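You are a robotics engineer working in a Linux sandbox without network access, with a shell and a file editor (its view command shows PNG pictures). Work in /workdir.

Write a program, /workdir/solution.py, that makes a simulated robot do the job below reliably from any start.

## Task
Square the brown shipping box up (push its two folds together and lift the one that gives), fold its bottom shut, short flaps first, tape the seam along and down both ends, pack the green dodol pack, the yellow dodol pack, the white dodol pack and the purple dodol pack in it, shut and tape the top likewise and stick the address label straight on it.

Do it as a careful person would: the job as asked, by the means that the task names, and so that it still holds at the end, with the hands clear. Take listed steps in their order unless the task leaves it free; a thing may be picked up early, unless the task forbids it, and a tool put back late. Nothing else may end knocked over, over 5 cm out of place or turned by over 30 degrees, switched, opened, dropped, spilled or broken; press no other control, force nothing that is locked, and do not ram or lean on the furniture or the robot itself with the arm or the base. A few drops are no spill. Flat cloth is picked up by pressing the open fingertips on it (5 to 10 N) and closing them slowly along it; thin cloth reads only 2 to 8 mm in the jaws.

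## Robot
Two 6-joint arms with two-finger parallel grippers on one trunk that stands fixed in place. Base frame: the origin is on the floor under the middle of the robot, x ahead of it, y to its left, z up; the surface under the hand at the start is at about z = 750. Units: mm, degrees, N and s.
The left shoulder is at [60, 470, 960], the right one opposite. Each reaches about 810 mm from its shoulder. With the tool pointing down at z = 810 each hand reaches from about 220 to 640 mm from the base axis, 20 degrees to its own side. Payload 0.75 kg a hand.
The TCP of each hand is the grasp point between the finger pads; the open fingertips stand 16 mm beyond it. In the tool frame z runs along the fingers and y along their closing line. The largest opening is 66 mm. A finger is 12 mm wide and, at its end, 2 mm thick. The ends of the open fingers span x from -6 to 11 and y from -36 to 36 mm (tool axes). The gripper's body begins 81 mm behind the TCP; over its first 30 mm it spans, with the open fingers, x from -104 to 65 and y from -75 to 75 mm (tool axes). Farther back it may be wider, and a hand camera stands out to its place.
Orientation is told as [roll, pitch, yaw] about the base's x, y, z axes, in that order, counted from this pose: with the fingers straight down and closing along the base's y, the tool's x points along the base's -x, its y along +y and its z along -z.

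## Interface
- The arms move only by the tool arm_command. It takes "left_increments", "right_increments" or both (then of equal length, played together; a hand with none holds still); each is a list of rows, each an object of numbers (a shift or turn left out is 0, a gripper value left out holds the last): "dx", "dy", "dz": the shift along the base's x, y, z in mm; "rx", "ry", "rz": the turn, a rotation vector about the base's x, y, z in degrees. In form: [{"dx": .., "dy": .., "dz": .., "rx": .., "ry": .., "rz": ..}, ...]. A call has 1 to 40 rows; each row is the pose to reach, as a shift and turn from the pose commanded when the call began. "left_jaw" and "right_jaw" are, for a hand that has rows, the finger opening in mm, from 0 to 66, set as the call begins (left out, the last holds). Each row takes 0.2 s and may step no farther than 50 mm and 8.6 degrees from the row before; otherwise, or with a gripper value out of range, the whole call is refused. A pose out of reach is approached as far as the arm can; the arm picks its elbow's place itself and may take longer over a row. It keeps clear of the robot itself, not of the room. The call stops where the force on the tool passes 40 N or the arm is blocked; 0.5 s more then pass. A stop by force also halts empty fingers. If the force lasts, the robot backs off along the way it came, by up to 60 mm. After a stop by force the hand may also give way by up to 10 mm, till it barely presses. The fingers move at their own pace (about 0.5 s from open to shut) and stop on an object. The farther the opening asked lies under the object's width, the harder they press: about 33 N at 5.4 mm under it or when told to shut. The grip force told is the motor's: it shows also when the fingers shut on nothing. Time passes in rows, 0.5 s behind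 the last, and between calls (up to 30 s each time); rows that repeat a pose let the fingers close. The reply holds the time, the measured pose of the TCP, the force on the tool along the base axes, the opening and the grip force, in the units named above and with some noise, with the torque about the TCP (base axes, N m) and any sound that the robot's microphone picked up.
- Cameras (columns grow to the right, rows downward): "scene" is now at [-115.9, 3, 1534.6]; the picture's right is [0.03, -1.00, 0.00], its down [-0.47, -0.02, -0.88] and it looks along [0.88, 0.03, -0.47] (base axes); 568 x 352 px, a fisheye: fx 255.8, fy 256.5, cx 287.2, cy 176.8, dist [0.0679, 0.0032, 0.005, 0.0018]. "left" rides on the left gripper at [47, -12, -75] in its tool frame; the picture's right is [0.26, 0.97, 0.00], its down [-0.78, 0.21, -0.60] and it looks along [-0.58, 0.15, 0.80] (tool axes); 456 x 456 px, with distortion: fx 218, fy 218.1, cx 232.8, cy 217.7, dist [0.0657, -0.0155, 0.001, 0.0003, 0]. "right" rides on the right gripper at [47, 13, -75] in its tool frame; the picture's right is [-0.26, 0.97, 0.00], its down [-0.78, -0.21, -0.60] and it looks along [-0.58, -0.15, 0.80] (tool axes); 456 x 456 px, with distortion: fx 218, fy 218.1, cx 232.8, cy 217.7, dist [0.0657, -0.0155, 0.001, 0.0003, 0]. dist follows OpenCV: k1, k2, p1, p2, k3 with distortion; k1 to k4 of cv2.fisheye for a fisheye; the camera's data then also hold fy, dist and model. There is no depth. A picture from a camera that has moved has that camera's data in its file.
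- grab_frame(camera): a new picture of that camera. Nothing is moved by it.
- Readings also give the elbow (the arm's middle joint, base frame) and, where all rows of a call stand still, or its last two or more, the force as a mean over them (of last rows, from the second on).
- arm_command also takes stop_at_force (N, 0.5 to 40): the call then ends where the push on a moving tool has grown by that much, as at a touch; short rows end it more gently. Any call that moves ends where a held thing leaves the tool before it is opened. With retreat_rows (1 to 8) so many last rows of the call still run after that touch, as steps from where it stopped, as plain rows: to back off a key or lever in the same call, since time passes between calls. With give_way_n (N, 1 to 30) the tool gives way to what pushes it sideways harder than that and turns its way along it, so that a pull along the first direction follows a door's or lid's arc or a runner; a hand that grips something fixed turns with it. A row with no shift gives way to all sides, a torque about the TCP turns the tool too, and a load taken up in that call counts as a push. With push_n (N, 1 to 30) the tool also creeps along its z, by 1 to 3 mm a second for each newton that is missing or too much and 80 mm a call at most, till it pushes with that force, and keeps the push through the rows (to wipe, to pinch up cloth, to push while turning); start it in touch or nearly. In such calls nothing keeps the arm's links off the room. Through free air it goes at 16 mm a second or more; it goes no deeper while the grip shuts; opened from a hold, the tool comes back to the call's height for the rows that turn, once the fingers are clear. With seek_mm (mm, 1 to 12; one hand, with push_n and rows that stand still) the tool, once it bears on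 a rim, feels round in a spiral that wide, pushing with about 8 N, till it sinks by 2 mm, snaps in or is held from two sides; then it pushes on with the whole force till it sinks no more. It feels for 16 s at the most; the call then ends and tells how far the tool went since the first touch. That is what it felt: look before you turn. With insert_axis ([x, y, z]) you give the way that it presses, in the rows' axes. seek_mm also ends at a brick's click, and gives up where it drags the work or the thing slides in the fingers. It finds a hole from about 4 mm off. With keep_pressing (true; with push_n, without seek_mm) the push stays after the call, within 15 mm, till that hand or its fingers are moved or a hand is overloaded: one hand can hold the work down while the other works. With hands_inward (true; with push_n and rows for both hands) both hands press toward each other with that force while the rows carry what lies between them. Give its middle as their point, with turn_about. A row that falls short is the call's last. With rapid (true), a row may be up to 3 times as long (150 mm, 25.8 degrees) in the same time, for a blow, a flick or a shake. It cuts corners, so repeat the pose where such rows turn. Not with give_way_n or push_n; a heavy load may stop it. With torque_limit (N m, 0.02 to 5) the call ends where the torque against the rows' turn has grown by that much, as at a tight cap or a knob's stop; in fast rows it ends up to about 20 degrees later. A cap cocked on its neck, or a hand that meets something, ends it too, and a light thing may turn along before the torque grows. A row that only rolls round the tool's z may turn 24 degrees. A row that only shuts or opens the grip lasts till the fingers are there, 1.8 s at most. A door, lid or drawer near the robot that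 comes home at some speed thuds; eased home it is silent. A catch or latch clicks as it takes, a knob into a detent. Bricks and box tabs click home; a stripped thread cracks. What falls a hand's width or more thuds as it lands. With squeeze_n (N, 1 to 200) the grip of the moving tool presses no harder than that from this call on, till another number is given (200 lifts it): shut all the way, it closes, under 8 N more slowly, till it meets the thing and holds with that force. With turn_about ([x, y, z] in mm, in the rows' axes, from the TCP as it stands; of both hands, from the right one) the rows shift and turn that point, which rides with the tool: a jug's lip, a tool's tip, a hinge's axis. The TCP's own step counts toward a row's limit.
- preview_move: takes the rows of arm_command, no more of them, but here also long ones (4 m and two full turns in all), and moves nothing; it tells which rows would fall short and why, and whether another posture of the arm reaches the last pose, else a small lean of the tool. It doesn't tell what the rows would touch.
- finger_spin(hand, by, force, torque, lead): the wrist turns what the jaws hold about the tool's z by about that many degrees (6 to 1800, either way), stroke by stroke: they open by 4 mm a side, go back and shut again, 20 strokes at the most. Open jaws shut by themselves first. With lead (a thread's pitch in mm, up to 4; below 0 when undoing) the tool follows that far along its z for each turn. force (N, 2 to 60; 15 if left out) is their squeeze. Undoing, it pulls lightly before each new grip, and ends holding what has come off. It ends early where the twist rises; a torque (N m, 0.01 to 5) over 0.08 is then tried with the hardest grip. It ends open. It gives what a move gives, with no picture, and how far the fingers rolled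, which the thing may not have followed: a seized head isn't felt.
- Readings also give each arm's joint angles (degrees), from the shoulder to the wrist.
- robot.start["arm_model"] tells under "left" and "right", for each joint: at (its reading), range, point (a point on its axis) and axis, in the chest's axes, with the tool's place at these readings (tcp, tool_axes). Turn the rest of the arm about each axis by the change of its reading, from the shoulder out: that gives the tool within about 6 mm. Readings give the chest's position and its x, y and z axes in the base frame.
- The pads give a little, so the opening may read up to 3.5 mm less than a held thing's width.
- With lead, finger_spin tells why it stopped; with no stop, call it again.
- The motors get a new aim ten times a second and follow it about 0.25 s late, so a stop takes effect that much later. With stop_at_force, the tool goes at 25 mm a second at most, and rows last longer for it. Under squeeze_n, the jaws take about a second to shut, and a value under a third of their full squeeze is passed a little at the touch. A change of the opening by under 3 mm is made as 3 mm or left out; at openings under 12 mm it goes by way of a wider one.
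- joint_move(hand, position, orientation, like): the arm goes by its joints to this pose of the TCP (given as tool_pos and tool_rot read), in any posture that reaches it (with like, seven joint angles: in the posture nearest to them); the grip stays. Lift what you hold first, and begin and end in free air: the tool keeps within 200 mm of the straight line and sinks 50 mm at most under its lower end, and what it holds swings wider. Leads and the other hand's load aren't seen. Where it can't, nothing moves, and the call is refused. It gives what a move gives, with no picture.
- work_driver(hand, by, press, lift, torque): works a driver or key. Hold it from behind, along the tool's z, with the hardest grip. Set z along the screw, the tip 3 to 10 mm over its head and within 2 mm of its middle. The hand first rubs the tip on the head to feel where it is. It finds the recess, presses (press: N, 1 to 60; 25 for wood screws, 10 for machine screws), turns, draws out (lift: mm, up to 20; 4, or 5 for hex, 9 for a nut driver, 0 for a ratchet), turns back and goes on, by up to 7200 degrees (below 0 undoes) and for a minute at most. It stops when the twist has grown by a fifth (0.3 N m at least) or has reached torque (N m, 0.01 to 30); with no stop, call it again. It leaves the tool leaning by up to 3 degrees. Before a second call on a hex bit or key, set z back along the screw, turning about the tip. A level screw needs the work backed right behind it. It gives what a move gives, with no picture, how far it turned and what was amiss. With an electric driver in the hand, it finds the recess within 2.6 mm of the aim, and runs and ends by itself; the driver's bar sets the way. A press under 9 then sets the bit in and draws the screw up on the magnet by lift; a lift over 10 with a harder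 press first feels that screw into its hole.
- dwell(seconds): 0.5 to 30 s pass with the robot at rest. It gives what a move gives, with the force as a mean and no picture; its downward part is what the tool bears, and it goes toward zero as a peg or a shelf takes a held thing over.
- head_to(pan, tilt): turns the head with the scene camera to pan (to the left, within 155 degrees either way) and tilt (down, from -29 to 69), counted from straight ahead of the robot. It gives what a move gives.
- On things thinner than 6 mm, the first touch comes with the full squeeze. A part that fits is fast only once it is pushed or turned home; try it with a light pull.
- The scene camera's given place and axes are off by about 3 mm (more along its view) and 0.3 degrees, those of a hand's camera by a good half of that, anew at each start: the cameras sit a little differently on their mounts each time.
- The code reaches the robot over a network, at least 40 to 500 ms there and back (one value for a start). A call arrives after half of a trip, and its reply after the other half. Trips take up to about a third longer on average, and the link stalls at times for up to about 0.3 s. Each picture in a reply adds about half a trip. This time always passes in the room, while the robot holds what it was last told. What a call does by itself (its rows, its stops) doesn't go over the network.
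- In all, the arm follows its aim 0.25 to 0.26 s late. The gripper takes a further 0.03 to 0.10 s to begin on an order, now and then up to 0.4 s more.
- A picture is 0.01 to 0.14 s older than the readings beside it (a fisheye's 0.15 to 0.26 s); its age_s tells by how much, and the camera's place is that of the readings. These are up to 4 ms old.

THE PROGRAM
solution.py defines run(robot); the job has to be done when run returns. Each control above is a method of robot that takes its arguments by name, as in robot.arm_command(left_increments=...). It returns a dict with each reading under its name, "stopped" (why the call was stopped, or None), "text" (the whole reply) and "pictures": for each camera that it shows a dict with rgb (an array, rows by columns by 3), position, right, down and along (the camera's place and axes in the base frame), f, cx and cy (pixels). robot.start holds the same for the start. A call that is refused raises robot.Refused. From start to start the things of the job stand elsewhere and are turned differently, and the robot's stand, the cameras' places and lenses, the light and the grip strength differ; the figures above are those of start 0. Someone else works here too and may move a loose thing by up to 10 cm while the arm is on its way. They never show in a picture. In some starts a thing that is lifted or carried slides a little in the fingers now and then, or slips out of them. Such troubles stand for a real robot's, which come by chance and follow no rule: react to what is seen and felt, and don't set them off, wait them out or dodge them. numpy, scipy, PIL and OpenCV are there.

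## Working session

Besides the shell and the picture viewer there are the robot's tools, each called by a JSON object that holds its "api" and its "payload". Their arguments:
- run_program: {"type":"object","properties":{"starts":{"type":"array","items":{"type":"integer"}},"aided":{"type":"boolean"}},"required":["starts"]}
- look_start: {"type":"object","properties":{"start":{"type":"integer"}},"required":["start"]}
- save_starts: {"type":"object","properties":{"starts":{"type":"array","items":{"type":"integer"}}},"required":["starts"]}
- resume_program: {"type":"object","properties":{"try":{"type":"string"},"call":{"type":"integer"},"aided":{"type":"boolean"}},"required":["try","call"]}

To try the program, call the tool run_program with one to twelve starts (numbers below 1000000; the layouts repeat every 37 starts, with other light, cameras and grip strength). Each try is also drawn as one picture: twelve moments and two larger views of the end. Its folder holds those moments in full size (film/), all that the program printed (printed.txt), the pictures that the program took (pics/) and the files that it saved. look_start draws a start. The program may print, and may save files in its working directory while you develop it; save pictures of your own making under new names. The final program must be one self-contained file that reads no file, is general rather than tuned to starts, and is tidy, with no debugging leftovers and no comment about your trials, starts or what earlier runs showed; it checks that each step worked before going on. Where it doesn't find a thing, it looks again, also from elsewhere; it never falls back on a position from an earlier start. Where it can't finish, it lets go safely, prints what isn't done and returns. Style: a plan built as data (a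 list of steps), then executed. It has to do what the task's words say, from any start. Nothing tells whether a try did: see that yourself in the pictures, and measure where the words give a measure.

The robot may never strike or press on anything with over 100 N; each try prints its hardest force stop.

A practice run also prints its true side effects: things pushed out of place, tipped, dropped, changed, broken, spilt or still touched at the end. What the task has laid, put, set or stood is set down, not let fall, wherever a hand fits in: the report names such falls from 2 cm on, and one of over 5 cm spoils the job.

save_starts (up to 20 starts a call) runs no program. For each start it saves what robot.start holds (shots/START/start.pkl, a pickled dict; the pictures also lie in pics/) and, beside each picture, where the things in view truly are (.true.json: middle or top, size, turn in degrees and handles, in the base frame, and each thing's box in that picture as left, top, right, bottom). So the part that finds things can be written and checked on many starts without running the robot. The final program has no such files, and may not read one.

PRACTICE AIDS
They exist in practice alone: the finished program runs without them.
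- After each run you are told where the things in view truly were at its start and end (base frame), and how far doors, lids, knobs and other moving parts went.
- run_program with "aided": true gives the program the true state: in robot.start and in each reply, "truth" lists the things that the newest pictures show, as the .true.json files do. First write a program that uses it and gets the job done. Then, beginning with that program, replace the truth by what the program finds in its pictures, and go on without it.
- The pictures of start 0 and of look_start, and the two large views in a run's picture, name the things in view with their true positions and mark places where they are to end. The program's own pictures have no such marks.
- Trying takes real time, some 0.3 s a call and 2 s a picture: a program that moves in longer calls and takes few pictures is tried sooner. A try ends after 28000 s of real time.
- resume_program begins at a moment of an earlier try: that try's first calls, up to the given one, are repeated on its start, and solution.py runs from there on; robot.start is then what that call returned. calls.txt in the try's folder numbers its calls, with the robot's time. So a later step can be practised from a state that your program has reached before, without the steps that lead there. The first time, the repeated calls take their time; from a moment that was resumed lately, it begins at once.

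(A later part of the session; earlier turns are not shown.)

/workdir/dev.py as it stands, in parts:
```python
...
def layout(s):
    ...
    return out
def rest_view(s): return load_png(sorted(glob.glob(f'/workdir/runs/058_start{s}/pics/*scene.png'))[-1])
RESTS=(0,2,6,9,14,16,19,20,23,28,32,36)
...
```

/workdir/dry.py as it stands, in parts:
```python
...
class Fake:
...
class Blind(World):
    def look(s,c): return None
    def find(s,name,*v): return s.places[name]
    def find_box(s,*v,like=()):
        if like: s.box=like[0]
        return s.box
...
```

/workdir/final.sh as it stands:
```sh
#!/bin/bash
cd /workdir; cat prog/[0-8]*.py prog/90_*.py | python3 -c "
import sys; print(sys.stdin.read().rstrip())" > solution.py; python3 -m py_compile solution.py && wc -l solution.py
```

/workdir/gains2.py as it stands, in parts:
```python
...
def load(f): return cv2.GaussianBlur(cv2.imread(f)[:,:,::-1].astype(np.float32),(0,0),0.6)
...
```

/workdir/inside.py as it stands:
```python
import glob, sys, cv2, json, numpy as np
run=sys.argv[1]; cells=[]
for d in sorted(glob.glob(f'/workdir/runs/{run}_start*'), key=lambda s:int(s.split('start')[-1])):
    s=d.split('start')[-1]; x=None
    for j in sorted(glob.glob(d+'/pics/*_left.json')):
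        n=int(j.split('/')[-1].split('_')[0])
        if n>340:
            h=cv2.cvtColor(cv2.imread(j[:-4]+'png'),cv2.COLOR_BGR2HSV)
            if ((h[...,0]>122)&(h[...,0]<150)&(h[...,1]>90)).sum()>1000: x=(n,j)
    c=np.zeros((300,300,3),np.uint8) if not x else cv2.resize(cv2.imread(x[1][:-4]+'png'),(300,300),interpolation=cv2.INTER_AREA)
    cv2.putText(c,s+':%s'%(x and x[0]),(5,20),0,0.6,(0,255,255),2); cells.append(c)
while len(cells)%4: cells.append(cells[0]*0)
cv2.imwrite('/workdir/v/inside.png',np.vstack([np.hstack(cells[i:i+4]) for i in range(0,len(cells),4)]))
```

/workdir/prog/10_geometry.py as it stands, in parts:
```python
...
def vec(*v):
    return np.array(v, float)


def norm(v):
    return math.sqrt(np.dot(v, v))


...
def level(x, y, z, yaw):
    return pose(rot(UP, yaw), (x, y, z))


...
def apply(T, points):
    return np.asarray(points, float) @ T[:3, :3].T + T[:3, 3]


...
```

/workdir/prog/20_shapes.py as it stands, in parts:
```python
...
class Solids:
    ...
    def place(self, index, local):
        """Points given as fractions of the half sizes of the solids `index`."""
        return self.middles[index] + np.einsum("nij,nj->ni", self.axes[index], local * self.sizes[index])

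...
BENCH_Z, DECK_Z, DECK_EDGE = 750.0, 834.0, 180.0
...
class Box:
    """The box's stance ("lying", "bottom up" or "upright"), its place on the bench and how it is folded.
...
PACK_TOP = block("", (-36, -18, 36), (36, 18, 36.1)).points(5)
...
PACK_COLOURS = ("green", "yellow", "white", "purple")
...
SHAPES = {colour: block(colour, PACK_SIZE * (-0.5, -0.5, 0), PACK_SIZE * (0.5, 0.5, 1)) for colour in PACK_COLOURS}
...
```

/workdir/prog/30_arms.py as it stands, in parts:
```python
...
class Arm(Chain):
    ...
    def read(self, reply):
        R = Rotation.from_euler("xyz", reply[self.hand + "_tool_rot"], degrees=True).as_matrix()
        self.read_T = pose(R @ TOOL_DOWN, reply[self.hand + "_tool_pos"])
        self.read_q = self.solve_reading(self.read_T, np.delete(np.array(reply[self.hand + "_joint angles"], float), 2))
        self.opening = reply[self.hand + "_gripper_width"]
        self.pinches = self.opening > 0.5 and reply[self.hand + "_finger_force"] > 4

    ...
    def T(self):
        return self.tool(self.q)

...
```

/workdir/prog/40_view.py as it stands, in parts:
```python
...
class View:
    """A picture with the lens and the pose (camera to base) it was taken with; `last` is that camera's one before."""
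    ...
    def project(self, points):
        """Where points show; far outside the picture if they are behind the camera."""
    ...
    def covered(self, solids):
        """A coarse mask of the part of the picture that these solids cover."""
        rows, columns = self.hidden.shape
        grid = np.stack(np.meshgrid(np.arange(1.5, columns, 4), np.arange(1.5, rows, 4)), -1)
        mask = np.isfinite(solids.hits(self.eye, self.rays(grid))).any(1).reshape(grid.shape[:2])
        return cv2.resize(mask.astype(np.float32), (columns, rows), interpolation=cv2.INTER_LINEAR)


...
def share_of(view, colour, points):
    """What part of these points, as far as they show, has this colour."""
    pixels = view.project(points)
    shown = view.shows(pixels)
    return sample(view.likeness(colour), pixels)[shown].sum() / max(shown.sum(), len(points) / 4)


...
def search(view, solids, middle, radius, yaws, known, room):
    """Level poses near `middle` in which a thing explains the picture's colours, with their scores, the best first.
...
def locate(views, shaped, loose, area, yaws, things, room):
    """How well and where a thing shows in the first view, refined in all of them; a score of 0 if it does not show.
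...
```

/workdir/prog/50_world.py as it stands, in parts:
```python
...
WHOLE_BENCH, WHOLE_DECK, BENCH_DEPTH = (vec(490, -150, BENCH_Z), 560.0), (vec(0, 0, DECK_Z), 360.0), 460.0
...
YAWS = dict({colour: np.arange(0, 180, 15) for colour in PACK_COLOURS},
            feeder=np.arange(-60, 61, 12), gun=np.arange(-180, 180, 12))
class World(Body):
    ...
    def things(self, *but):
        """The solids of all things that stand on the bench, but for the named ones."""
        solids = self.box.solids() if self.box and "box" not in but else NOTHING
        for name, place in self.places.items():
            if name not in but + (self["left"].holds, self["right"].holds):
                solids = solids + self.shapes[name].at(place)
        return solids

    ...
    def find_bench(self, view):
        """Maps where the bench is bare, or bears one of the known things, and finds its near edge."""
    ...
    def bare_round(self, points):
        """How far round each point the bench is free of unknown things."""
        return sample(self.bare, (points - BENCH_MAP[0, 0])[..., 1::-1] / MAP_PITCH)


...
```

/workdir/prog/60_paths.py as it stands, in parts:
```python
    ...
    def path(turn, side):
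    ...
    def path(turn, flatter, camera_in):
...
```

View /workdir/v/a.png

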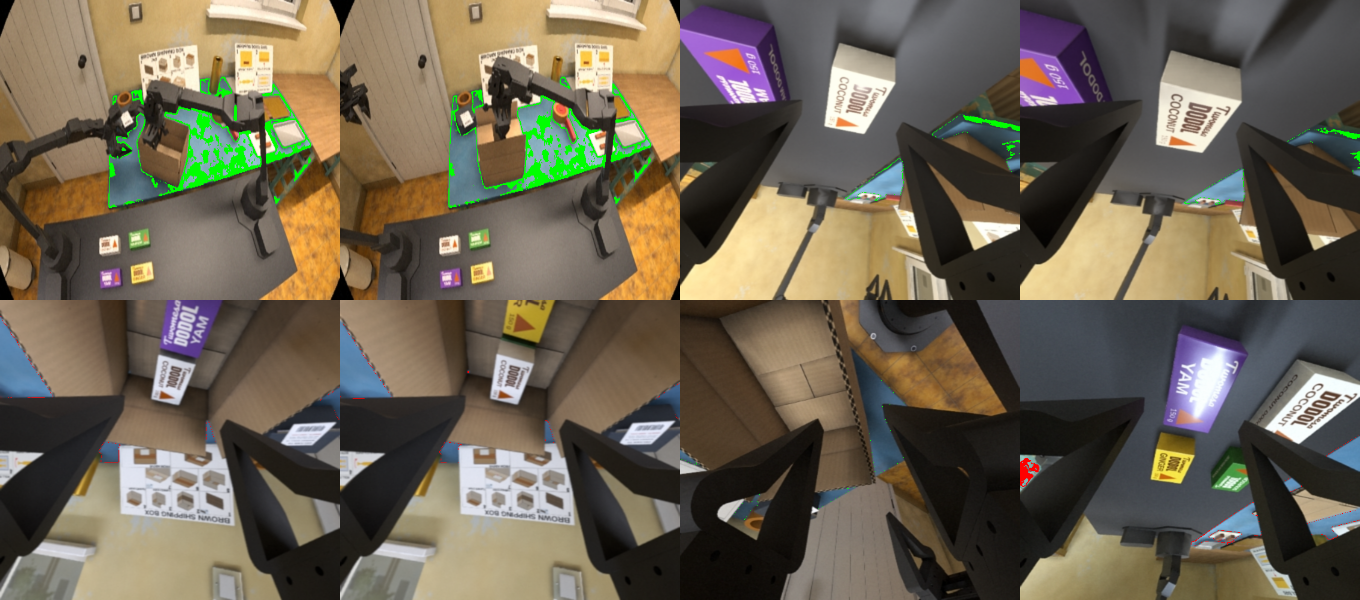

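```bash
cd /workdir && cat > cast.py <<'EOF'
from dry import *
def pic(f,cast=(1,1,1)):
    j=json.load(open(f[:-4]+'.json')); j['rgb']=np.clip(cv2.imread(f)[:,:,::-1]*np.array(cast),0,255).astype(np.uint8); return j
class W(World):
    def look(s,c):
        v=View(s.picture,s.views['scene']); v.camera='scene'; return v
    def viewings(s,near,views): yield views or [s.look('scene')]
    def rest(s,*a): pass
def surveyed(d,cast):
    n=int(d.split('start')[-1]); fs=sorted(glob.glob(d+'/pics/*scene.png'))
    w=W(Fake(n%37)); w.views['scene']=View(pic(fs[0],cast)); w.picture=pic(fs[1],cast); v=w.look('scene')
    w.find_bench(v); w.find_box(v,like=[Box("lying",None,square=2.0)])
    for name in ("feeder","gun","green","purple","yellow","white"): w.find(name,v)
    w.find_bench(v); return w,n
if sys.argv[1]=='guard':
    d='runs/120_start95'; w,n=surveyed(d,(1,1,1))
    w.picture=pic(d+'/pics/452_scene.png'); w.box=Box('upright',level(391,-45,750,-26))
    for c in ('green','yellow'): del w.places[c]
    w.places['purple']=level(-41,211,DECK_Z,-90); w.places['white']=level(60,212,DECK_Z,-90)
    print('bare at board',w.bare_round(vec(355,-672,750)))
    try: w.find('white'); print('found',w.places['white'][:3,3])
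    except Failed as e: print(e)
    w.places['purple']=level(500,200,750,0); w.find('purple'); print('purple',w.places['purple'][:3,3])
    last=None
    for f in sorted(glob.glob(d+'/pics/*_left.png')):
        last=View(pic(f),last)
        if '447' in f: print('share',share_of(last,'white',apply(level(435,-68,793,-23),PACK_TOP)))
else:
    for d in sys.argv[1:]:
        out=[]
        for cast in ((1,1,1),(0.75,1.05,1.3),(1.25,1,0.78),(0.9,1.2,0.9),(1.1,0.82,1.1)):
            try:
                w,n=surveyed(d,cast); L=layout(n)
                out.append('%.0f'%max(norm((w.places[c][:2,3]-L[c][:2,3])) for c in list(PACK_COLOURS)+['feeder'] if c in L)+'/%.0f'%norm(w.box.place[:2,3]-L['flat'][:2,3]))
            except Failed as e: out.append(str(e))
        print(d[5:],out,flush=True)
EOF
export OMP_NUM_THREADS=1; python3 cast.py guard; (python3 cast.py runs/119_start7[3-8] > v/g0.txt 2>&1 & python3 cast.py runs/120_start9[0-5] > v/g1.txt 2>&1; wait); cat v/g0.txt v/g1.txt
```

```text
bare at board 0.0
cannot find the white
119_start73 ['15/15', '18/15', '18/15', '15/15', '18/15']
119_start74 ['8/6', '8/6', '7/6', '8/6', '8/6']
119_start75 ['8/7', '8/7', '8/7', '8/7', '8/7']
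119_start76 ['7/8', '8/8', '7/8', '8/8', '7/8']
119_start77 ['9/1', '9/1', '5/1', '9/1', '6/1']
119_start78 ['7/1', '7/1', '7/1', '7/1', '7/1']
120_start90 ['7/1', '7/1', '7/1', '7/1', '7/1']
120_start91 ['7/6', '7/6', '7/6', '7/6', '7/6']
120_start92 ['14/7', '15/7', '14/7', '14/7', '14/7']
120_start93 ['17/10', 'cannot find the feeder', '17/10', '17/10', '17/10']
120_start94 ['13/10', '13/10', '13/10', '13/10', '13/10']
120_start95 ['10/6', '10/6', '10/6', '10/6', '10/6']Traceback (most recent call last):
  File "/workdir/cast.py", line 23, in <module>
    w.places['purple']=level(500,200,750,0); w.find('purple'); print('purple',w.places['purple'][:3,3])
                                             ~~~~~~^^^^^^^^^^
  File "/workdir/prog/50_world.py", line 130, in find
    best, self.places[name], _ = self.seek(name, guesses, views)
                                 ~~~~~~~~~^^^^^^^^^^^^^^^^^^^^^^
  File "/workdir/prog/50_world.py", line 124, in seek
    raise Failed(f"cannot find the {name}")
dev.Failed: cannot find the purple
```

```bash
cd /workdir && cat > /tmp/t.py <<'EOF'
import sys; sys.path.insert(0,'/workdir'); sys.argv=['x','none']; sys.argv=sys.argv[:1]+['guardx']
src=open('/workdir/cast.py').read().split("if sys.argv[1]=='guard'")[0]; exec(src)
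d='runs/120_start95'; w,n=surveyed(d,(1,1,1))
w.picture=pic(d+'/pics/452_scene.png'); w.box=Box('upright',level(391,-45,750,-26))
for c in ('green','yellow','white'): del w.places[c]
v=w.look('scene')
print(DECK_Z, v.project(vec(-41,211,850)))
for area in (WHOLE_DECK,(vec(-41,211,DECK_Z),130.)):
    print([(round(float(s),2),T[:3,3].round()) for s,T in search(v,SHAPES['purple'],*area,YAWS['purple'],v.covered(w.things('purple')),w.room)])
    r=locate([v],lambda _:SHAPES['purple'],np.zeros(0),area,YAWS['purple'],w.things('purple'),w.room); print(r[0], r[1] is not None and r[1][:3,3])
last=None
for f in sorted(glob.glob(d+'/pics/*_left.png')):
    last=View(pic(f),last)
    if '447' in f: print('share',share_of(last,'white',apply(level(435,-68,793,-23),PACK_TOP)), last.gains)
cv2.imwrite('v/a.png',cv2.resize(cv2.imread(d+'/pics/452_scene.png'),None,fx=1.5,fy=1.5))
EOF
python3 /tmp/t.py
```

```text
834.0 [188.  327.7]
[(0.96, array([-39., 216., 834.])), (0.19, array([-39., 162., 834.])), (0.16, array([-177., -116.,  834.])), (0.15, array([-162.,  -57.,  834.])), (0.14, array([-193., -170.,  834.]))]
3.0293965935707092 [-38.6 211.  834. ]
[(0.99, array([-38., 208., 834.])), (0.15, array([-108.,  321.,  834.])), (0.14, array([-114.,  248.,  834.])), (0.12, array([-118.,  184.,  834.])), (0.11, array([-126.,  124.,  834.]))]
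3.0271291732788086 [-38.5 211.  834. ]
share 0.3890036741892497 [2.  1.4 1.2]
```

```bash
cd /workdir && sed -i "s/def viewings(s,near,views): yield views or \[s.look('scene')\]/def viewings(s,near,views): return [views or [s.look('scene')]]*2/" cast.py && python3 cast.py guard && python3 - <<'EOF'
import sys; sys.path.insert(0,'/workdir')
src=open('/workdir/cast.py').read().split("if sys.argv[1]=='guard'")[0]; exec(src)
d='runs/120_start95'; w,n=surveyed(d,(1,1,1))
w.picture=pic(d+'/pics/452_scene.png'); w.box=Box('upright',level(391,-45,750,-26))
for c in ('green','yellow'): del w.places[c]
w.places['purple']=level(-41,211,DECK_Z,-90); w.places['white']=level(60,212,DECK_Z,-90)
w.bare=w.bare+50
w.find('white'); print('without the guard',w.places['white'][:3,3])
# a pack that has truly gone astray on the bench is still found
w,n=surveyed(d,(1,1,1))
for c in PACK_COLOURS:
    T=w.places[c]; w.places[c]=level(60,212,DECK_Z,-90); w.find(c); print(c,(w.places[c]-T)[:3,3])
EOF
```

```text
bare at board 0.0
cannot find the white
purple [-38.6 211.  834. ]
share 0.3890036741892497
without the guard [ 708.5 -363.5  750. ]
green [0. 0. 0.]
yellow [0. 0. 0.]
white [-0.7  0.   0. ]
purple [0. 0. 0.]
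```

```bash
cd /workdir && python3 - <<'EOF'
import pickle, glob, cv2, numpy as np
rows=pickle.load(open('v/casts.pkl','rb'))
def f0(s,cam):
    g=glob.glob(f'shots/{s}/pics/000_{cam}.png')+glob.glob(f'runs/*_start{s}/pics/000_{cam}.png'); return g[0]
for cam in ('scene','left','right'):
    R=[list(x) for x in rows if x[1]==cam]
    for x in R:
        im=cv2.imread(f0(x[0],cam)).astype(np.float32); g=im.mean(-1)
        hp=g-cv2.GaussianBlur(g,(0,0),1.0)
        x+= [float(np.median(np.abs(hp))), float(np.percentile(np.abs(hp),99)/x[6]*100), float((im.max(-1)>250).mean())]
    for k,n in ((4,'b/r'),(5,'g/r'),(6,'bright'),(9,'grain'),(10,'sharp'),(11,'clipped')):
        S=sorted(R,key=lambda x:x[k]); f=lambda L:' '.join('%s:%.2f'%(x[0],x[k]) for x in L)
        print(cam,n,f(S[:3]),'... %.2f ...'%S[len(S)//2][k],f(S[-3:]))
EOF
```

```text
scene b/r 104:0.30 1071:0.39 1045:0.41 ... 0.56 ... 1038:0.72 1059:0.74 0:0.75
scene g/r 104:0.23 1044:0.24 1071:0.26 ... 0.35 ... 1036:0.45 39:0.46 0:0.49
scene bright 1011:102.05 1056:103.22 1008:104.20 ... 150.67 ... 32:217.98 1001:227.40 26:240.11
scene grain 5:0.54 54:0.54 1056:0.55 ... 1.01 ... 60:1.70 1058:1.74 56:1.75
scene sharp 81:10.74 32:10.79 95:10.80 ... 16.61 ... 72:24.05 1020:25.10 1011:28.69
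scene clipped 1005:0.00 1008:0.00 1013:0.00 ... 0.00 ... 1000:0.12 3:0.13 26:0.15
left b/r 81:0.26 19:0.33 1071:0.34 ... 0.53 ... 93:0.68 8:0.83 95:1.09
left g/r 81:0.14 1053:0.21 1071:0.22 ... 0.33 ... 25:0.41 8:0.50 95:0.68
left bright 1030:96.30 19:102.32 1056:103.10 ... 160.17 ... 58:213.21 81:214.69 60:244.10
left grain 15:0.47 1030:0.51 1069:0.51 ... 0.79 ... 1010:1.45 1051:1.50 82:1.58
left sharp 81:7.23 94:7.41 66:7.50 ... 14.06 ... 1056:27.02 1066:27.18 44:27.89
left clipped 10:0.00 1005:0.00 1026:0.00 ... 0.02 ... 1014:0.08 60:0.09 81:0.22
right b/r 64:0.39 1046:0.41 1051:0.45 ... 0.58 ... 60:0.72 20:0.76 27:0.80
right g/r 64:0.24 1046:0.26 30:0.27 ... 0.36 ... 20:0.43 60:0.44 27:0.48
right bright 1011:105.79 53:109.99 19:112.27 ... 156.58 ... 1017:204.10 69:209.29 30:241.56
right grain 15:0.47 1057:0.48 1005:0.50 ... 0.82 ... 1033:1.46 55:1.52 1061:1.56
right sharp 5:6.38 1057:7.15 1065:7.29 ... 13.99 ... 76:27.20 1011:27.50 86:28.65
right clipped 1:0.00 10:0.00 1002:0.00 ... 0.00 ... 75:0.23 24:0.32 30:0.45
```

```bash
cd /workdir && ./final.sh && awk 'length>120' solution.py | wc -l && python3 - <<'EOF'
import ast,re
s=open('/workdir/solution.py').read(); t=ast.parse(s)
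names=[n.name for n in ast.walk(t) if isinstance(n,(ast.FunctionDef,ast.ClassDef))]+[x.id for n in t.body if isinstance(n,ast.Assign) for g in n.targets for x in ast.walk(g) if isinstance(x,ast.Name)]
print('unused',[n for n in set(names) if len(re.findall(r'\b%s\b'%n,s))<2])
EOF
sed -i 's/def look(s,c): return None/def look(s,c): return None\n    def viewings(s,near,views): return [[None]]/' dry.py; python3 dry.py 0 21 30 | cut -c1-150; cp solution.py old/final121.py; rm -rf old/prog121; cp -r prog old/prog121
```

```text
2683 solution.py
0
unused ['__add__']
0 st 385,-40 l:g l:y l:w l:p R 422,-262,-73>405,-220,-73 sq 398,-196,-73 label left -20 -1 t1234 cpu9
21 st 385,-40 l:g l:y l:w l:p R 448,-51,-81>435,0,-81 sq 435,0,-81 label left 0 +1 t1248 cpu9
30 st 385,-40 l:g l:y l:w l:p R 450,-219,-65>450,-100,-65 sq 450,-100,-65 label left -20 -1 t1243 cpu9
```

{"api": "run_program", "payload": {"starts": [95,1011,1056,1030,1071,1001]}}

```text
start 95: the program ran to its end; ended at 1858 s after 558 calls; force stops 0; side effects: none; picture: runs/121_start95/film.png
truly, at the start (base frame, mm): brown shipping box middle [436.0, 28.0, 752.0], turned -81.0 degrees; green dodol pack middle [316.0, 300.0, 768.0], turned 13.0 degrees; brown shipping box inside top [394.0, 22.0, 833.0], turned -81.0 degrees; yellow dodol pack middle [302.0, 164.0, 768.0], turned 3.0 degrees; white dodol pack middle [447.0, 279.0, 768.0], turned -177.0 degrees; purple dodol pack middle [429.0, 208.0, 768.0], turned -8.0 degrees; address label middle [587.0, 253.0, 825.0], turned -110.0 degrees; brown shipping box left bottom flap middle [348.0, 45.0, 758.0], turned to 0.0 degrees (shut 90.0, open 0.0); brown shipping box front bottom flap middle [348.0, 15.0, 752.0], turned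 to 0.0 degrees (shut 90.0, open 0.0); brown shipping box left wall middle [432.0, 58.0, 758.0], turned to 2.0 degrees (shut 90.0, open 0.0); brown shipping box back bottom flap middle [372.0, -143.0, 761.0], turned to 0.0 degrees (shut 90.0, open 0.0); brown shipping box back wall middle [460.0, -130.0, 761.0], turned to 178.0 degrees (shut 90.0, open 0.0); brown shipping box left top flap middle [516.0, 71.0, 758.0], turned to 0.0 degrees (shut 90.0, open 0.0); brown shipping box front top flap middle [524.0, 41.0, 752.0], turned to 0.0 degrees (shut 90.0, open 0.0); brown shipping box back top flap middle [548.0, -117.0, 761.0], turned to 0.0 degrees (shut 90.0, open 0.0); label feeder middle [623.0, 240.0, 787.0], turned -110.0 degrees
truly, at the end (base frame, mm): brown shipping box middle [414.0, 32.0, 800.0], turned -25.0 degrees; white dodol pack middle [432.0, -68.0, 811.0], turned 155.0 degrees; address label middle [587.0, 253.0, 825.0], turned -110.0 degrees; dodol bar middle [388.0, -672.0, 769.0], turned -87.0 degrees; dodol bar middle [322.0, -672.0, 769.0], turned -90.0 degrees; small plastic board middle [355.0, -672.0, 754.0], turned -90.0 degrees
truly, parts that move: brown shipping box left bottom flap turns from 90 (shut) to 0 (open) degrees: 0 at the start, 0 to 146.1 on the way, 89.7 at the end; brown shipping box front bottom flap turns from 90 (shut) to 0 (open) degrees: 0 at the start, -2.4 to 90.3 on the way, 90 at the end; brown shipping box left wall turns from 90 (shut) to 0 (open) degrees: 2 at the start, 2 to 135 on the way, 88.2 at the end; brown shipping box back bottom flap turns from 90 (shut) to 0 (open) degrees: 0 at the start, -2 to 90.3 on the way, 90 at the end; brown shipping box back wall turns from 90 (shut) to 0 (open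) degrees: 178 at the start, 45 to 178 on the way, 91.8 at the end; brown shipping box left top flap turns from 90 (shut) to 0 (open) degrees: 0 at the start, 0 to 99.6 on the way, 88.6 at the end; brown shipping box front top flap turns from 90 (shut) to 0 (open) degrees: 0 at the start, -32.1 to 90.6 on the way, 52.7 at the end; brown shipping box back top flap turns from 90 (shut) to 0 (open) degrees: 0 at the start, -34.1 to 90.3 on the way, 52.8 at the end
Trying to shut and tape the top: a move was stopped: stopped in row 4 (right hand): the held thing left the tool; the commanded pose is now the measured one.
Trying to shut and tape the top: the right hand has no room or no reach at the gun.
Trying to shut and tape the top: the right hand has no room or no reach at the gun.
Trying to shut and tape the top: the right hand has no room or no reach at the gun.
Trying to shut and tape the top: the right hand has no room or no reach at the gun.
Trying to shut and tape the top: the right hand has no room or no reach at the gun.
Trying to shut and tape the top: the right hand has no room or no reach at the gun.
Trying to shut and tape the top: the right hand has no room or no reach at the gun.
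Not done: shut and tape the top; lay the label on the lid; press the label down

start 1011: the program ran to its end; ended at 1561 s after 490 calls; force stops 0; side effects: none; picture: runs/121_start1011/film.png
truly, at the start (base frame, mm): green dodol pack middle [293.0, 187.0, 768.0], turned 151.0 degrees; brown shipping box inside top [410.0, -121.0, 833.0], turned -98.0 degrees; yellow dodol pack middle [353.0, 93.0, 768.0], turned 17.0 degrees; white dodol pack middle [464.0, 102.0, 768.0], turned 0.0 degrees; purple dodol pack middle [584.0, 51.0, 768.0], turned -11.0 degrees; address label middle [573.0, 181.0, 825.0], turned -94.0 degrees; brown shipping box left bottom flap middle [372.0, -85.0, 758.0], turned to 0.0 degrees (shut 90.0, open 0.0); brown shipping box front bottom flap middle [364.0, -114.0, 752.0], turned to 0.0 degrees (shut 90.0, open 0.0); brown shipping box left wall middle [456.0, -97.0, 758.0], turned to 2.0 degrees (shut 90.0, open 0.0); brown shipping box back bottom flap middle [341.0, -272.0, 761.0], turned to 0.0 degrees (shut 90.0, open 0.0); brown shipping box back wall middle [429.0, -285.0, 761.0], turned to 178.0 degrees (shut 90.0, open 0.0); brown shipping box left top flap middle [540.0, -109.0, 758.0], turned to 0.0 degrees (shut 90.0, open 0.0); brown shipping box front top flap middle [539.0, -139.0, 752.0], turned to 0.0 degrees (shut 90.0, open 0.0); label feeder middle [611.0, 178.0, 787.0], turned -94.0 degrees; brown shipping box back top flap middle [517.0, -297.0, 761.0], turned to 0.0 degrees (shut 90.0, open 0.0)
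truly, at the end (base frame, mm): brown shipping box middle [415.0, 34.0, 800.0], turned -26.0 degrees; address label middle [394.0, -7.0, 850.0], turned -116.0 degrees; red tape gun middle [477.0, -500.0, 779.0], turned 14.0 degrees
truly, parts that move: brown shipping box left bottom flap turns from 90 (shut) to 0 (open) degrees: 0 at the start, 0 to 145.5 on the way, 89.7 at the end; brown shipping box front bottom flap turns from 90 (shut) to 0 (open) degrees: 0 at the start, -2.4 to 90.3 on the way, 90 at the end; brown shipping box left wall turns from 90 (shut) to 0 (open) degrees: 2 at the start, 2 to 135 on the way, 88.4 at the end; brown shipping box back bottom flap turns from 90 (shut) to 0 (open) degrees: 0 at the start, -2.1 to 90.3 on the way, 90 at the end; brown shipping box back wall turns from 90 (shut) to 0 (open) degrees: 178 at the start, 45 to 178 on the way, 91.6 at the end; brown shipping box left top flap turns from 90 (shut) to 0 (open) degrees: 0 at the start, 0 to 100.1 on the way, 90 at the end; brown shipping box front top flap turns from 90 (shut) to 0 (open) degrees: 0 at the start, -30.9 to 90.7 on the way, 90.3 at the end; brown shipping box back top flap turns from 90 (shut) to 0 (open) degrees: 0 at the start, -37.3 to 90.3 on the way, 90.2 at the end
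The box is packed, taped and labelled.

start 1056: the program ran to its end; ended at 1500 s after 507 calls; force stops 0; side effects: none; picture: runs/121_start1056/film.png
truly, at the start (base frame, mm): brown shipping box middle [432.0, -9.0, 752.0], turned -85.0 degrees; green dodol pack middle [311.0, 299.0, 768.0], turned 112.0 degrees; brown shipping box inside top [390.0, -13.0, 833.0], turned -85.0 degrees; yellow dodol pack middle [347.0, 173.0, 768.0], turned 86.0 degrees; white dodol pack middle [416.0, 288.0, 768.0], turned -13.0 degrees; purple dodol pack middle [472.0, 182.0, 768.0], turned -49.0 degrees; address label middle [576.0, 194.0, 825.0], turned -87.0 degrees; brown shipping box left bottom flap middle [344.0, 14.0, 758.0], turned to 0.0 degrees (shut 90.0, open 0.0); brown shipping box front bottom flap middle [343.0, -16.0, 752.0], turned to 0.0 degrees (shut 90.0, open 0.0); brown shipping box left wall middle [429.0, 21.0, 758.0], turned to 2.0 degrees (shut 90.0, open 0.0); brown shipping box back bottom flap middle [356.0, -176.0, 761.0], turned to 0.0 degrees (shut 90.0, open 0.0); brown shipping box left top flap middle [514.0, 27.0, 758.0], turned to 0.0 degrees (shut 90.0, open 0.0); brown shipping box front top flap middle [520.0, -2.0, 752.0], turned to 0.0 degrees (shut 90.0, open 0.0); brown shipping box back wall middle [444.0, -169.0, 761.0], turned to 178.0 degrees (shut 90.0, open 0.0); brown shipping box back top flap middle [533.0, -162.0, 761.0], turned to 0.0 degrees (shut 90.0, open 0.0); label feeder middle [614.0, 195.0, 787.0], turned -87.0 degrees
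truly, at the end (base frame, mm): brown shipping box middle [413.0, 31.0, 800.0], turned -25.0 degrees; address label middle [392.0, -9.0, 850.0], turned -115.0 degrees; dodol bar middle [388.0, -672.0, 769.0], turned -87.0 degrees; dodol bar middle [322.0, -672.0, 769.0], turned -90.0 degrees; small plastic board middle [355.0, -672.0, 754.0], turned -90.0 degrees
truly, parts that move: brown shipping box left bottom flap turns from 90 (shut) to 0 (open) degrees: 0 at the start, 0 to 146.3 on the way, 89.7 at the end; brown shipping box front bottom flap turns from 90 (shut) to 0 (open) degrees: 0 at the start, -4.7 to 90.3 on the way, 90 at the end; brown shipping box left wall turns from 90 (shut) to 0 (open) degrees: 2 at the start, 2 to 135 on the way, 88.8 at the end; brown shipping box back bottom flap turns from 90 (shut) to 0 (open) degrees: 0 at the start, -2 to 90.3 on the way, 90 at the end; brown shipping box left top flap turns from 90 (shut) to 0 (open) degrees: 0 at the start, 0 to 99.7 on the way, 90 at the end; brown shipping box front top flap turns from 90 (shut) to 0 (open) degrees: 0 at the start, -32 to 90.7 on the way, 90.2 at the end; brown shipping box back wall turns from 90 (shut) to 0 (open) degrees: 178 at the start, 45 to 178 on the way, 91.2 at the end; brown shipping box back top flap turns from 90 (shut) to 0 (open) degrees: 0 at the start, -35.2 to 90.3 on the way, 90.2 at the end
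The box is packed, taped and labelled.

start 1030: the program ran to its end; ended at 1727 s after 544 calls; force stops 1, the hardest at 47 N; side effects: none; picture: runs/121_start1030/film.png
truly, at the start (base frame, mm): green dodol pack middle [361.0, 147.0, 768.0], turned -7.0 degrees; brown shipping box inside top [494.0, -170.0, 833.0], turned -109.0 degrees; yellow dodol pack middle [347.0, 41.0, 768.0], turned 72.0 degrees; white dodol pack middle [483.0, 145.0, 768.0], turned -9.0 degrees; purple dodol pack middle [465.0, 30.0, 768.0], turned 134.0 degrees; address label middle [639.0, 77.0, 825.0], turned -125.0 degrees; brown shipping box left bottom flap middle [464.0, -127.0, 758.0], turned to 0.0 degrees (shut 90.0, open 0.0); brown shipping box front bottom flap middle [450.0, -154.0, 752.0], turned to 0.0 degrees (shut 90.0, open 0.0); brown shipping box back bottom flap middle [397.0, -305.0, 761.0], turned to 0.0 degrees (shut 90.0, open 0.0); label feeder middle [671.0, 55.0, 787.0], turned -125.0 degrees; brown shipping box left wall middle [544.0, -155.0, 758.0], turned to 2.0 degrees (shut 90.0, open 0.0); brown shipping box back wall middle [481.0, -335.0, 761.0], turned to 178.0 degrees (shut 90.0, open 0.0)
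truly, at the end (base frame, mm): brown shipping box middle [415.0, 38.0, 800.0], turned -25.0 degrees; address label middle [396.0, -3.0, 850.0], turned -115.0 degrees
truly, parts that move: brown shipping box left bottom flap turns from 90 (shut) to 0 (open) degrees: 0 at the start, 0 to 146 on the way, 89.7 at the end; brown shipping box front bottom flap turns from 90 (shut) to 0 (open) degrees: 0 at the start, -2.3 to 90.3 on the way, 90 at the end; brown shipping box back bottom flap turns from 90 (shut) to 0 (open) degrees: 0 at the start, -4.8 to 90.3 on the way, 90 at the end; brown shipping box left wall turns from 90 (shut) to 0 (open) degrees: 2 at the start, 2 to 135 on the way, 87.6 at the end; brown shipping box back wall turns from 90 (shut) to 0 (open) degrees: 178 at the start, 45 to 178 on the way, 92.4 at the end; brown shipping box left top flap turns from 90 (shut) to 0 (open) degrees: 0 at the start, 0 to 98.7 on the way, 90 at the end; brown shipping box front top flap turns from 90 (shut) to 0 (open) degrees: 0 at the start, -33.5 to 90.5 on the way, 90.2 at the end; brown shipping box right bottom flap turns from 90 (shut) to 0 (open) degrees: -0 at the start, -0 to 147.4 on the way, 89.7 at the end
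Trying to square the box up: a move was stopped: stopped in row 11 (right hand): the force on the tool passed its limit at 47 N (the readings are from after the stop); the commanded pose is now the measured one.
The box is packed, taped and labelled.

start 1071: the program ran to its end; ended at 1480 s after 506 calls; force stops 0; side effects: none; picture: runs/121_start1071/film.png
truly, at the start (base frame, mm): brown shipping box middle [441.0, -54.0, 752.0], turned -81.0 degrees; green dodol pack middle [387.0, 253.0, 768.0], turned -12.0 degrees; brown shipping box inside top [399.0, -61.0, 833.0], turned -81.0 degrees; yellow dodol pack middle [352.0, 153.0, 768.0], turned 82.0 degrees; white dodol pack middle [552.0, 238.0, 768.0], turned 5.0 degrees; purple dodol pack middle [525.0, 136.0, 768.0], turned -114.0 degrees; address label middle [631.0, 127.0, 825.0], turned -110.0 degrees; brown shipping box left bottom flap middle [352.0, -37.0, 758.0], turned to 0.0 degrees (shut 90.0, open 0.0); brown shipping box front bottom flap middle [353.0, -68.0, 752.0], turned to 0.0 degrees (shut 90.0, open 0.0); brown shipping box left wall middle [436.0, -24.0, 758.0], turned to 2.0 degrees (shut 90.0, open 0.0); brown shipping box back bottom flap middle [378.0, -226.0, 761.0], turned to 0.0 degrees (shut 90.0, open 0.0); brown shipping box left top flap middle [520.0, -11.0, 758.0], turned to 0.0 degrees (shut 90.0, open 0.0); brown shipping box back wall middle [466.0, -212.0, 761.0], turned to 178.0 degrees (shut 90.0, open 0.0); brown shipping box front top flap middle [529.0, -40.0, 752.0], turned to 0.0 degrees (shut 90.0, open 0.0); brown shipping box back top flap middle [553.0, -198.0, 761.0], turned to 0.0 degrees (shut 90.0, open 0.0); label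 feeder middle [667.0, 114.0, 787.0], turned -110.0 degrees
truly, at the end (base frame, mm): brown shipping box middle [415.0, 36.0, 800.0], turned -24.0 degrees; address label middle [396.0, -5.0, 850.0], turned -114.0 degrees; red tape gun middle [490.0, -484.0, 779.0], turned 6.0 degrees
truly, parts that move: brown shipping box left bottom flap turns from 90 (shut) to 0 (open) degrees: 0 at the start, 0 to 145.7 on the way, 89.7 at the end; brown shipping box front bottom flap turns from 90 (shut) to 0 (open) degrees: 0 at the start, -2.5 to 90.3 on the way, 90 at the end; brown shipping box left wall turns from 90 (shut) to 0 (open) degrees: 2 at the start, 2 to 135 on the way, 89 at the end; brown shipping box back bottom flap turns from 90 (shut) to 0 (open) degrees: 0 at the start, -2 to 90.3 on the way, 90 at the end; brown shipping box left top flap turns from 90 (shut) to 0 (open) degrees: 0 at the start, 0 to 99.6 on the way, 90 at the end; brown shipping box back wall turns from 90 (shut) to 0 (open) degrees: 178 at the start, 45 to 178 on the way, 91 at the end; brown shipping box front top flap turns from 90 (shut) to 0 (open) degrees: 0 at the start, -33.6 to 90.7 on the way, 90.2 at the end; brown shipping box back top flap turns from 90 (shut) to 0 (open) degrees: 0 at the start, -34.4 to 90.3 on the way, 90.2 at the end
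The box is packed, taped and labelled.

start 1001: the program ran to its end; ended at 1476 s after 509 calls; force stops 0; side effects: none; picture: runs/121_start1001/film.png
truly, at the start (base frame, mm): brown shipping box middle [440.0, -197.0, 752.0], turned -90.0 degrees; green dodol pack middle [330.0, 93.0, 768.0], turned -3.0 degrees; brown shipping box inside top [398.0, -197.0, 833.0], turned -90.0 degrees; yellow dodol pack middle [297.0, -28.0, 768.0], turned 76.0 degrees; white dodol pack middle [474.0, 119.0, 768.0], turned 170.0 degrees; purple dodol pack middle [420.0, -30.0, 768.0], turned 162.0 degrees; address label middle [563.0, 58.0, 825.0], turned -90.0 degrees; brown shipping box left bottom flap middle [355.0, -167.0, 758.0], turned to 0.0 degrees (shut 90.0, open 0.0); brown shipping box front bottom flap middle [351.0, -197.0, 752.0], turned to 0.0 degrees (shut 90.0, open 0.0); brown shipping box left wall middle [440.0, -167.0, 758.0], turned to 2.0 degrees (shut 90.0, open 0.0); brown shipping box back bottom flap middle [351.0, -357.0, 761.0], turned to 0.0 degrees (shut 90.0, open 0.0); label feeder middle [601.0, 58.0, 787.0], turned -90.0 degrees; brown shipping box back wall middle [440.0, -357.0, 761.0], turned to 178.0 degrees (shut 90.0, open 0.0); brown shipping box left top flap middle [525.0, -167.0, 758.0], turned to 0.0 degrees (shut 90.0, open 0.0); brown shipping box front top flap middle [529.0, -197.0, 752.0], turned to 0.0 degrees (shut 90.0, open 0.0); brown shipping box back top flap middle [529.0, -357.0, 761.0], turned to 0.0 degrees (shut 90.0, open 0.0)
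truly, at the end (base frame, mm): brown shipping box middle [413.0, -8.0, 800.0], turned -25.0 degrees; address label middle [393.0, -51.0, 850.0], turned -115.0 degrees; red tape gun middle [462.0, -601.0, 779.0], turned 10.0 degrees
truly, parts that move: brown shipping box left bottom flap turns from 90 (shut) to 0 (open) degrees: 0 at the start, 0 to 145.9 on the way, 89.7 at the end; brown shipping box front bottom flap turns from 90 (shut) to 0 (open) degrees: 0 at the start, -2.4 to 90.3 on the way, 90 at the end; brown shipping box left wall turns from 90 (shut) to 0 (open) degrees: 2 at the start, 2 to 135 on the way, 89 at the end; brown shipping box back bottom flap turns from 90 (shut) to 0 (open) degrees: 0 at the start, -2 to 90.3 on the way, 90 at the end; brown shipping box back wall turns from 90 (shut) to 0 (open) degrees: 178 at the start, 45 to 178 on the way, 91 at the end; brown shipping box left top flap turns from 90 (shut) to 0 (open) degrees: 0 at the start, 0 to 100.1 on the way, 90 at the end; brown shipping box front top flap turns from 90 (shut) to 0 (open) degrees: 0 at the start, -33.3 to 90.8 on the way, 90.3 at the end; brown shipping box back top flap turns from 90 (shut) to 0 (open) degrees: 0 at the start, -37.3 to 90.3 on the way, 90.2 at the end
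The box is packed, taped and labelled.
```

```bash
cd /workdir; ls runs/121_start95/pics | grep png | tail -32 | tr '\n' ' '; python3 - <<'EOF'
import cv2,glob,numpy as np
d='runs/121_start95/pics/'
s=cv2.imread(sorted(glob.glob(d+'*scene.png'))[-1])[60:290,130:520]
s=cv2.resize(s,None,fx=2.4,fy=2.4,interpolation=cv2.INTER_CUBIC)
cv2.imwrite('v/a.png',s)
EOF
sed -n '/^def take_gun/,/^def tape(/p' prog/80_steps.py; sed -n '/^def right_gun/,/^def take_gun/p' prog/80_steps.py
```

```text
456_right.png 463_scene.png 467_left.png 468_right.png 469_scene.png 479_right.png 481_scene.png 488_scene.png 492_scene.png 496_left.png 497_right.png 498_scene.png 510_scene.png 513_left.png 514_right.png 515_scene.png 527_scene.png 530_left.png 531_right.png 532_scene.png 544_scene.png 547_left.png 548_right.png 549_scene.png 561_scene.png 564_left.png 565_right.png 566_scene.png 578_scene.png 581_left.png 582_right.png 583_scene.png def take_gun(world):
    right_gun(world)
    arm = world["right"]
    last = world.places["gun"]
    paths = world.reach("gun", lambda _: taking_gun(world.places["gun"]), {"right": GUN_OPENING})
    # Where someone else has put the gun is its place from then on.
    if world.guns_place is None or (gap(last, world.places["gun"])[0] > 25 and not world.attempt):
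        world.guns_place = world.places["gun"]
    world.play(paths, "come", "grasp", step=10)
    if not 18 < world.grip("right", 0) < 26:
        raise Failed("the gun's handle is not between the fingers")
    arm.hold("gun", GUN_SETTLED)
    world.play(paths, "lift", step=8)


def put_gun_back(world):
    arm = world["right"]
    world.places["gun"] = world.guns_place
    paths = {"right": world.approach("right", putting_gun(world.places["gun"], arm.in_hand), but="gun")}
    world.play(paths, "come", "lower", step=12)
    world.play(paths, "put", step=4)
    world.grip("right", GUN_OPENING)
    arm.hold(None)
    world.play(paths, "leave", step=12)
    world.find("gun", world.look("right"))


def return_gun(world):
    """Sees to it that the gun lies in its place, also after a fall."""
    for _ in range(3):
        if world["right"].holds:
            put_gun_back(world)
        if world.shapes["gun"] is GUN and np.less(gap(world.places["gun"], world.guns_place), (30, 18)).all():
            return
        take_gun(world)
    raise Failed("the gun does not stay in its place")


def roller_depth(world):
    """How far the roller is below the lid. A push on it pries the fingers apart, and the gun sinks in the grip."""
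    arm = world["right"]
    return ROLLER_PER_PRYING * (arm.opening - GUN_HANDLE) - apply(inv(world.box.lid) @ arm.T, arm.tip)[2]


def tape(world):
def right_gun(world):
    """Topples and turns a gun that has fallen, till it lies so that it can be taken."""
    for _ in range(6):
        shape = world.shapes["gun"]
        if shape is GUN and (world.guns_place is None or world["right"].best_path(
                taking_gun(world.places["gun"]), hand_points(GUN_OPENING), world.things("gun") + world.bounds, 1)):
            return
        if shape in (GUN, GUN_UPSIDE_DOWN):
            turning_gun = swivelling if shape is GUN else overturning
            paths = world.reach("gun", lambda _: turning_gun(world.places["gun"], world.guns_place),
                                {"right": GUN_OPENING})
            world.play(paths, "come", "grasp", step=10)
            world.grip("right", 0, squeeze=15)
            world.play(paths, "move", step=8, turn=4)
            world.grip("right", GUN_OPENING)
        else:
            paths = world.reach("gun", lambda _: toppling(shape.at(world.places["gun"])), {"right": 0.0})
            world.play(paths, "come", step=15)
            world.play(paths, "push", step=3)
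        world.play(paths, "leave", step=15)
        world.rest("right")
        world.find("gun", like=GUN_STANCES)
    raise Failed("the gun does not lie so that it can be taken")


def take_gun(world):
```

View /workdir/v/a.png

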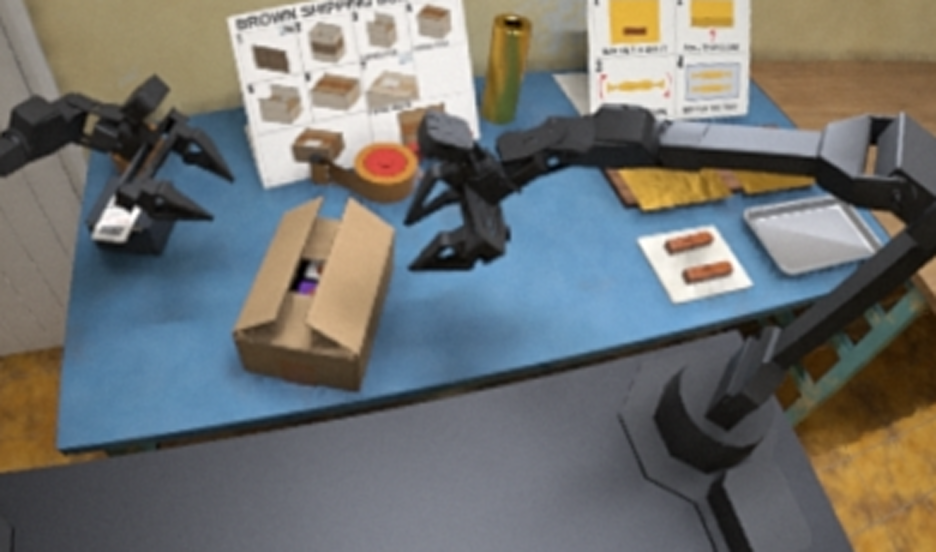

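```bash
cd /workdir && sed -n '/^GUN_/,/^def taping/p' prog/60_paths.py | head -90; sed -n '/^GUN = /,/^GUN_STANCES/p' prog/20_shapes.py; grep -n "def best_path" -A32 prog/30_arms.py; python3 - <<'EOF'
import cv2,glob,numpy as np
d='runs/121_start95/pics/'
L=[cv2.resize(cv2.imread(d+n+'_scene.png')[70:240,170:450],None,fx=2.4,fy=2.4,interpolation=cv2.INTER_CUBIC) for n in ('481','492')]
cv2.imwrite('v/a.png',np.hstack(L))
EOF
sed -n '440,462p' runs/121_start95/calls.txt | tr '\n' ';'
```

```text
GUN_GRASP = pose(tool_axes(lean(0, 40), -Y), (-45, -18, 25))
GUN_SETTLED = small_move(vec(1, -7.5, 0.5, -1, 0, 6)) @ inv(GUN_GRASP)
# A push on the roller pries the fingers apart: their opening with no load, and the roller's way for each mm more.
GUN_HANDLE, ROLLER_PER_PRYING = 20.7, 6.3


def taking_gun(place):
    grasps = [place @ slid(GUN_GRASP, (0, 0, askew)) for askew in (0, 5, -5, 10, -10)]
    return [dict(come=[raised(T, 75)], grasp=[T], lift=[raised(T, 25), raised(T, 75)]) for T in grasps]


def putting_gun(place, in_hand):
    return [dict(come=[raised(T, 75)], lower=[raised(T, 25)], put=[raised(T, -3)], leave=[raised(T, 75)])
            for grasp in (inv(in_hand), GUN_GRASP) for turn in (0, 5, -5, 10, -10)
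            for T in [slid(place, (0, 0, turn)) @ grasp]]


def toppling(gun):
    """Shut fingers push the roll of a gun that stands on its edge over. They rise meanwhile, or it would only slide."""
    out, top = gun.axes[ROLL][:, 2], gun.middles[ROLL] + 22 * UP

    def path(R):
        def at(across, lift=0.0):
            return touching(R, top + across * out + lift * UP, TIP)

        return dict(come=[at(52, 70), at(52)], push=[at(36), at(-15, 32), at(-60, 32)], leave=[at(-60, 80)])

    return [path(tool_axes(tilted, side * out)) for side in (1, -1)
            for tilted in (-UP, -UP + 0.4 * cross(out, UP), -UP - 0.4 * cross(out, UP))]


def swivelling(place, goal):
    """The gun is gripped by its handle, and turned and slid on the bench part of the way to a place."""
    share = 60 / max(60, gap(place, goal)[1])

    def path(tilt, side):
        way = [blend(place, goal, t) @ pose(tool_axes(lean(0, tilt), side * Y), GUN_GRASP[:3, 3])
               for t in np.linspace(0, share, 5)]
        return dict(come=[raised(way[0], 75)], grasp=way[:1], move=way[1:], leave=[raised(way[-1], 75)])

    return [path(tilt, side) for tilt in (0, -20, 20, -40) for side in (1, -1)]


def overturning(place, goal):
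    """A gun that lies upside down is lifted by its handle's end, swings head down, and is laid down the other way."""
    def path(side, tilt, end):
        def at(gun, tilt, slope, lift=0.0):
            handle = apply(gun, (-110, -18, 29)) + 260 * (1 - cos(slope)) * gun[:3, 0]
            return pose(tool_axes(lean(yaw_of(gun), tilt), side * gun[:3, 1]), handle + (260 * sin(slope) + lift) * UP)

        up = [at(place @ UPSIDE_DOWN, tilt, slope) for slope in range(0, 76, 15)]
        down = [at(end, 35, slope) for slope in range(75, -1, -15)]
        over = [raised(blend(up[-1], down[0], t), 75) for t in np.linspace(0, 1, 7)]
        return dict(come=[raised(up[0], 75)], grasp=up[:1], move=up[1:] + over + down, leave=[raised(down[-1], 75)])

    return [path(side, tilt, slid(goal, (0, 0, turn))) for turn in (0, 12, -12) for tilt in (0, 25, -25)
            for side in (1, -1)]


def taping(box, gun):
GUN = (cylinder("red", 35.5, 8, 36, 5, 55) + cylinder("tape", 35.5, 8, 54.5, 5, 53)
       + block("red", (-153, -28.8, 11), (-22, -7.2, 47)) + cylinder("black", 141, -50, 11, 4, 55)
       + block("steel", (-38, -38, 0), (130, 0, 3)) + block("steel", (85, -38, 0), (130, -22, 53)))
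ROLLER, ROLL = vec(141, -50, 29), 1
UPSIDE_DOWN = pose(rot(Y, -4) @ rot(X, 172), 56 * UP)
GUN_UPSIDE_DOWN = (GUN + block("steel", (-38, 0, 0), (90, 25, 3))).at(UPSIDE_DOWN)
# On its edge, the gun also shows the tape that runs from the roll round the roller.
STRAND = cylinder("tape", 141, -50, 12.5, 5, 53) + block("tape", (-112, -1, 5), (0, 0, 53)).at(level(150, -42, 0, -49))
GUN_STANCES = [GUN, GUN_UPSIDE_DOWN] + [(GUN + STRAND).at(pose(rot(Y, -pitch) @ rot(X, 90 * s), (0, 29 * s, height)))
73:    def best_path(self, paths, points, obstacles, needed):
74-        """The path that keeps best clear of obstacles, limits and a straight wrist, and its first posture; or None."""
75-        found = []
76-        for rank, path in enumerate(paths):
77-            for course in self.courses(whole(path)):
78-                ease = min(15, *map(joint_margin, course)) + min(20, *(abs(q[4]) for q in course))
79-                found.append((ease - rank - np.abs(course[0] - self.aim_q).sum() / 50, path, course))
80-        best = (-math.inf, None)
81-        for ease, path, course in sorted(found, key=lambda option: -option[0]):
82-            if ease + 20 > best[0]:
83-                room = self.clearance(course, points, obstacles, needed)
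84-                if room >= needed and ease + min(room, 20) > best[0]:
85-                    best = (ease + min(room, 20), (path, course[0]))
86-        return best[1]
87-
88-    def order(self, q, push):
89-        """The pose to tell the robot so that the joints come to rest at q, sag and friction allowed for."""
90-        self.heading = np.clip(self.heading + 2.5 * (q - self.aim_q), -1, 1)
91-        self.aim_q, self.push = q, push
92-        torques = self.torques(q, self.load, push, self.tip)
93-        told = q - self.offsets - SAG * torques + self.heading * (FRICTION + FRICTION_PER_LOAD * np.abs(torques))
94-        told += (self.bias[0] * (1 - self.heading) + self.bias[1] * (1 + self.heading)) / 2
95-        return self.nominal.tool(np.clip(told, JOINT_LOW - (0, 0, 3, 0, 0, 0) + 0.5, JOINT_HIGH - 0.5))
96-
97-    def ways_out(self, q, obstacles, margin):
98-        """Straight moves from a posture into free air that come no nearer to anything; the shortest first."""
99-        T, points = self.tool(q), self.points()
100-        nearest = self.clearance([q], points, obstacles)
101-        found = [[]] if nearest >= margin else []
102-        home = unit((self.shoulder - T[:3, 3]) * (1, 1, 0))
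103-        for back, up, homeward in ((0, 50, 0), (50, 0, 0), (0, 0, 60), (40, 60, 0), (0, 120, 0), (110, 0, 0),
104-                                   (0, 100, 70), (0, 200, 0), (0, 180, 140)):
105-            course = self.follow(along([T, shifted(backed(T, back), UP * up + home * homeward)], 15), q)
440 1305.8 s arm_command;441 1307.3 s arm_command;442 1315.2 s arm_command;443 1315.3 s grab_frame;444 1322.2 s arm_command;445 1322.3 s grab_frame;446 1329.2 s arm_command;447 1331.0 s arm_command;448 1339.7 s arm_command;449 1340.9 s arm_command;450 1342.4 s arm_command;451 1350.5 s arm_command;452 1350.6 s grab_frame;453 1355.5 s joint_move;454 1356.3 s joint_move;455 1364.6 s arm_command;456 1364.8 s grab_frame;457 1384.6 s arm_command;458 1386.0 s arm_command;459 1393.1 s arm_command;460 1393.2 s grab_frame;461 1393.5 s grab_frame;462 1393.8 s grab_frame;
```

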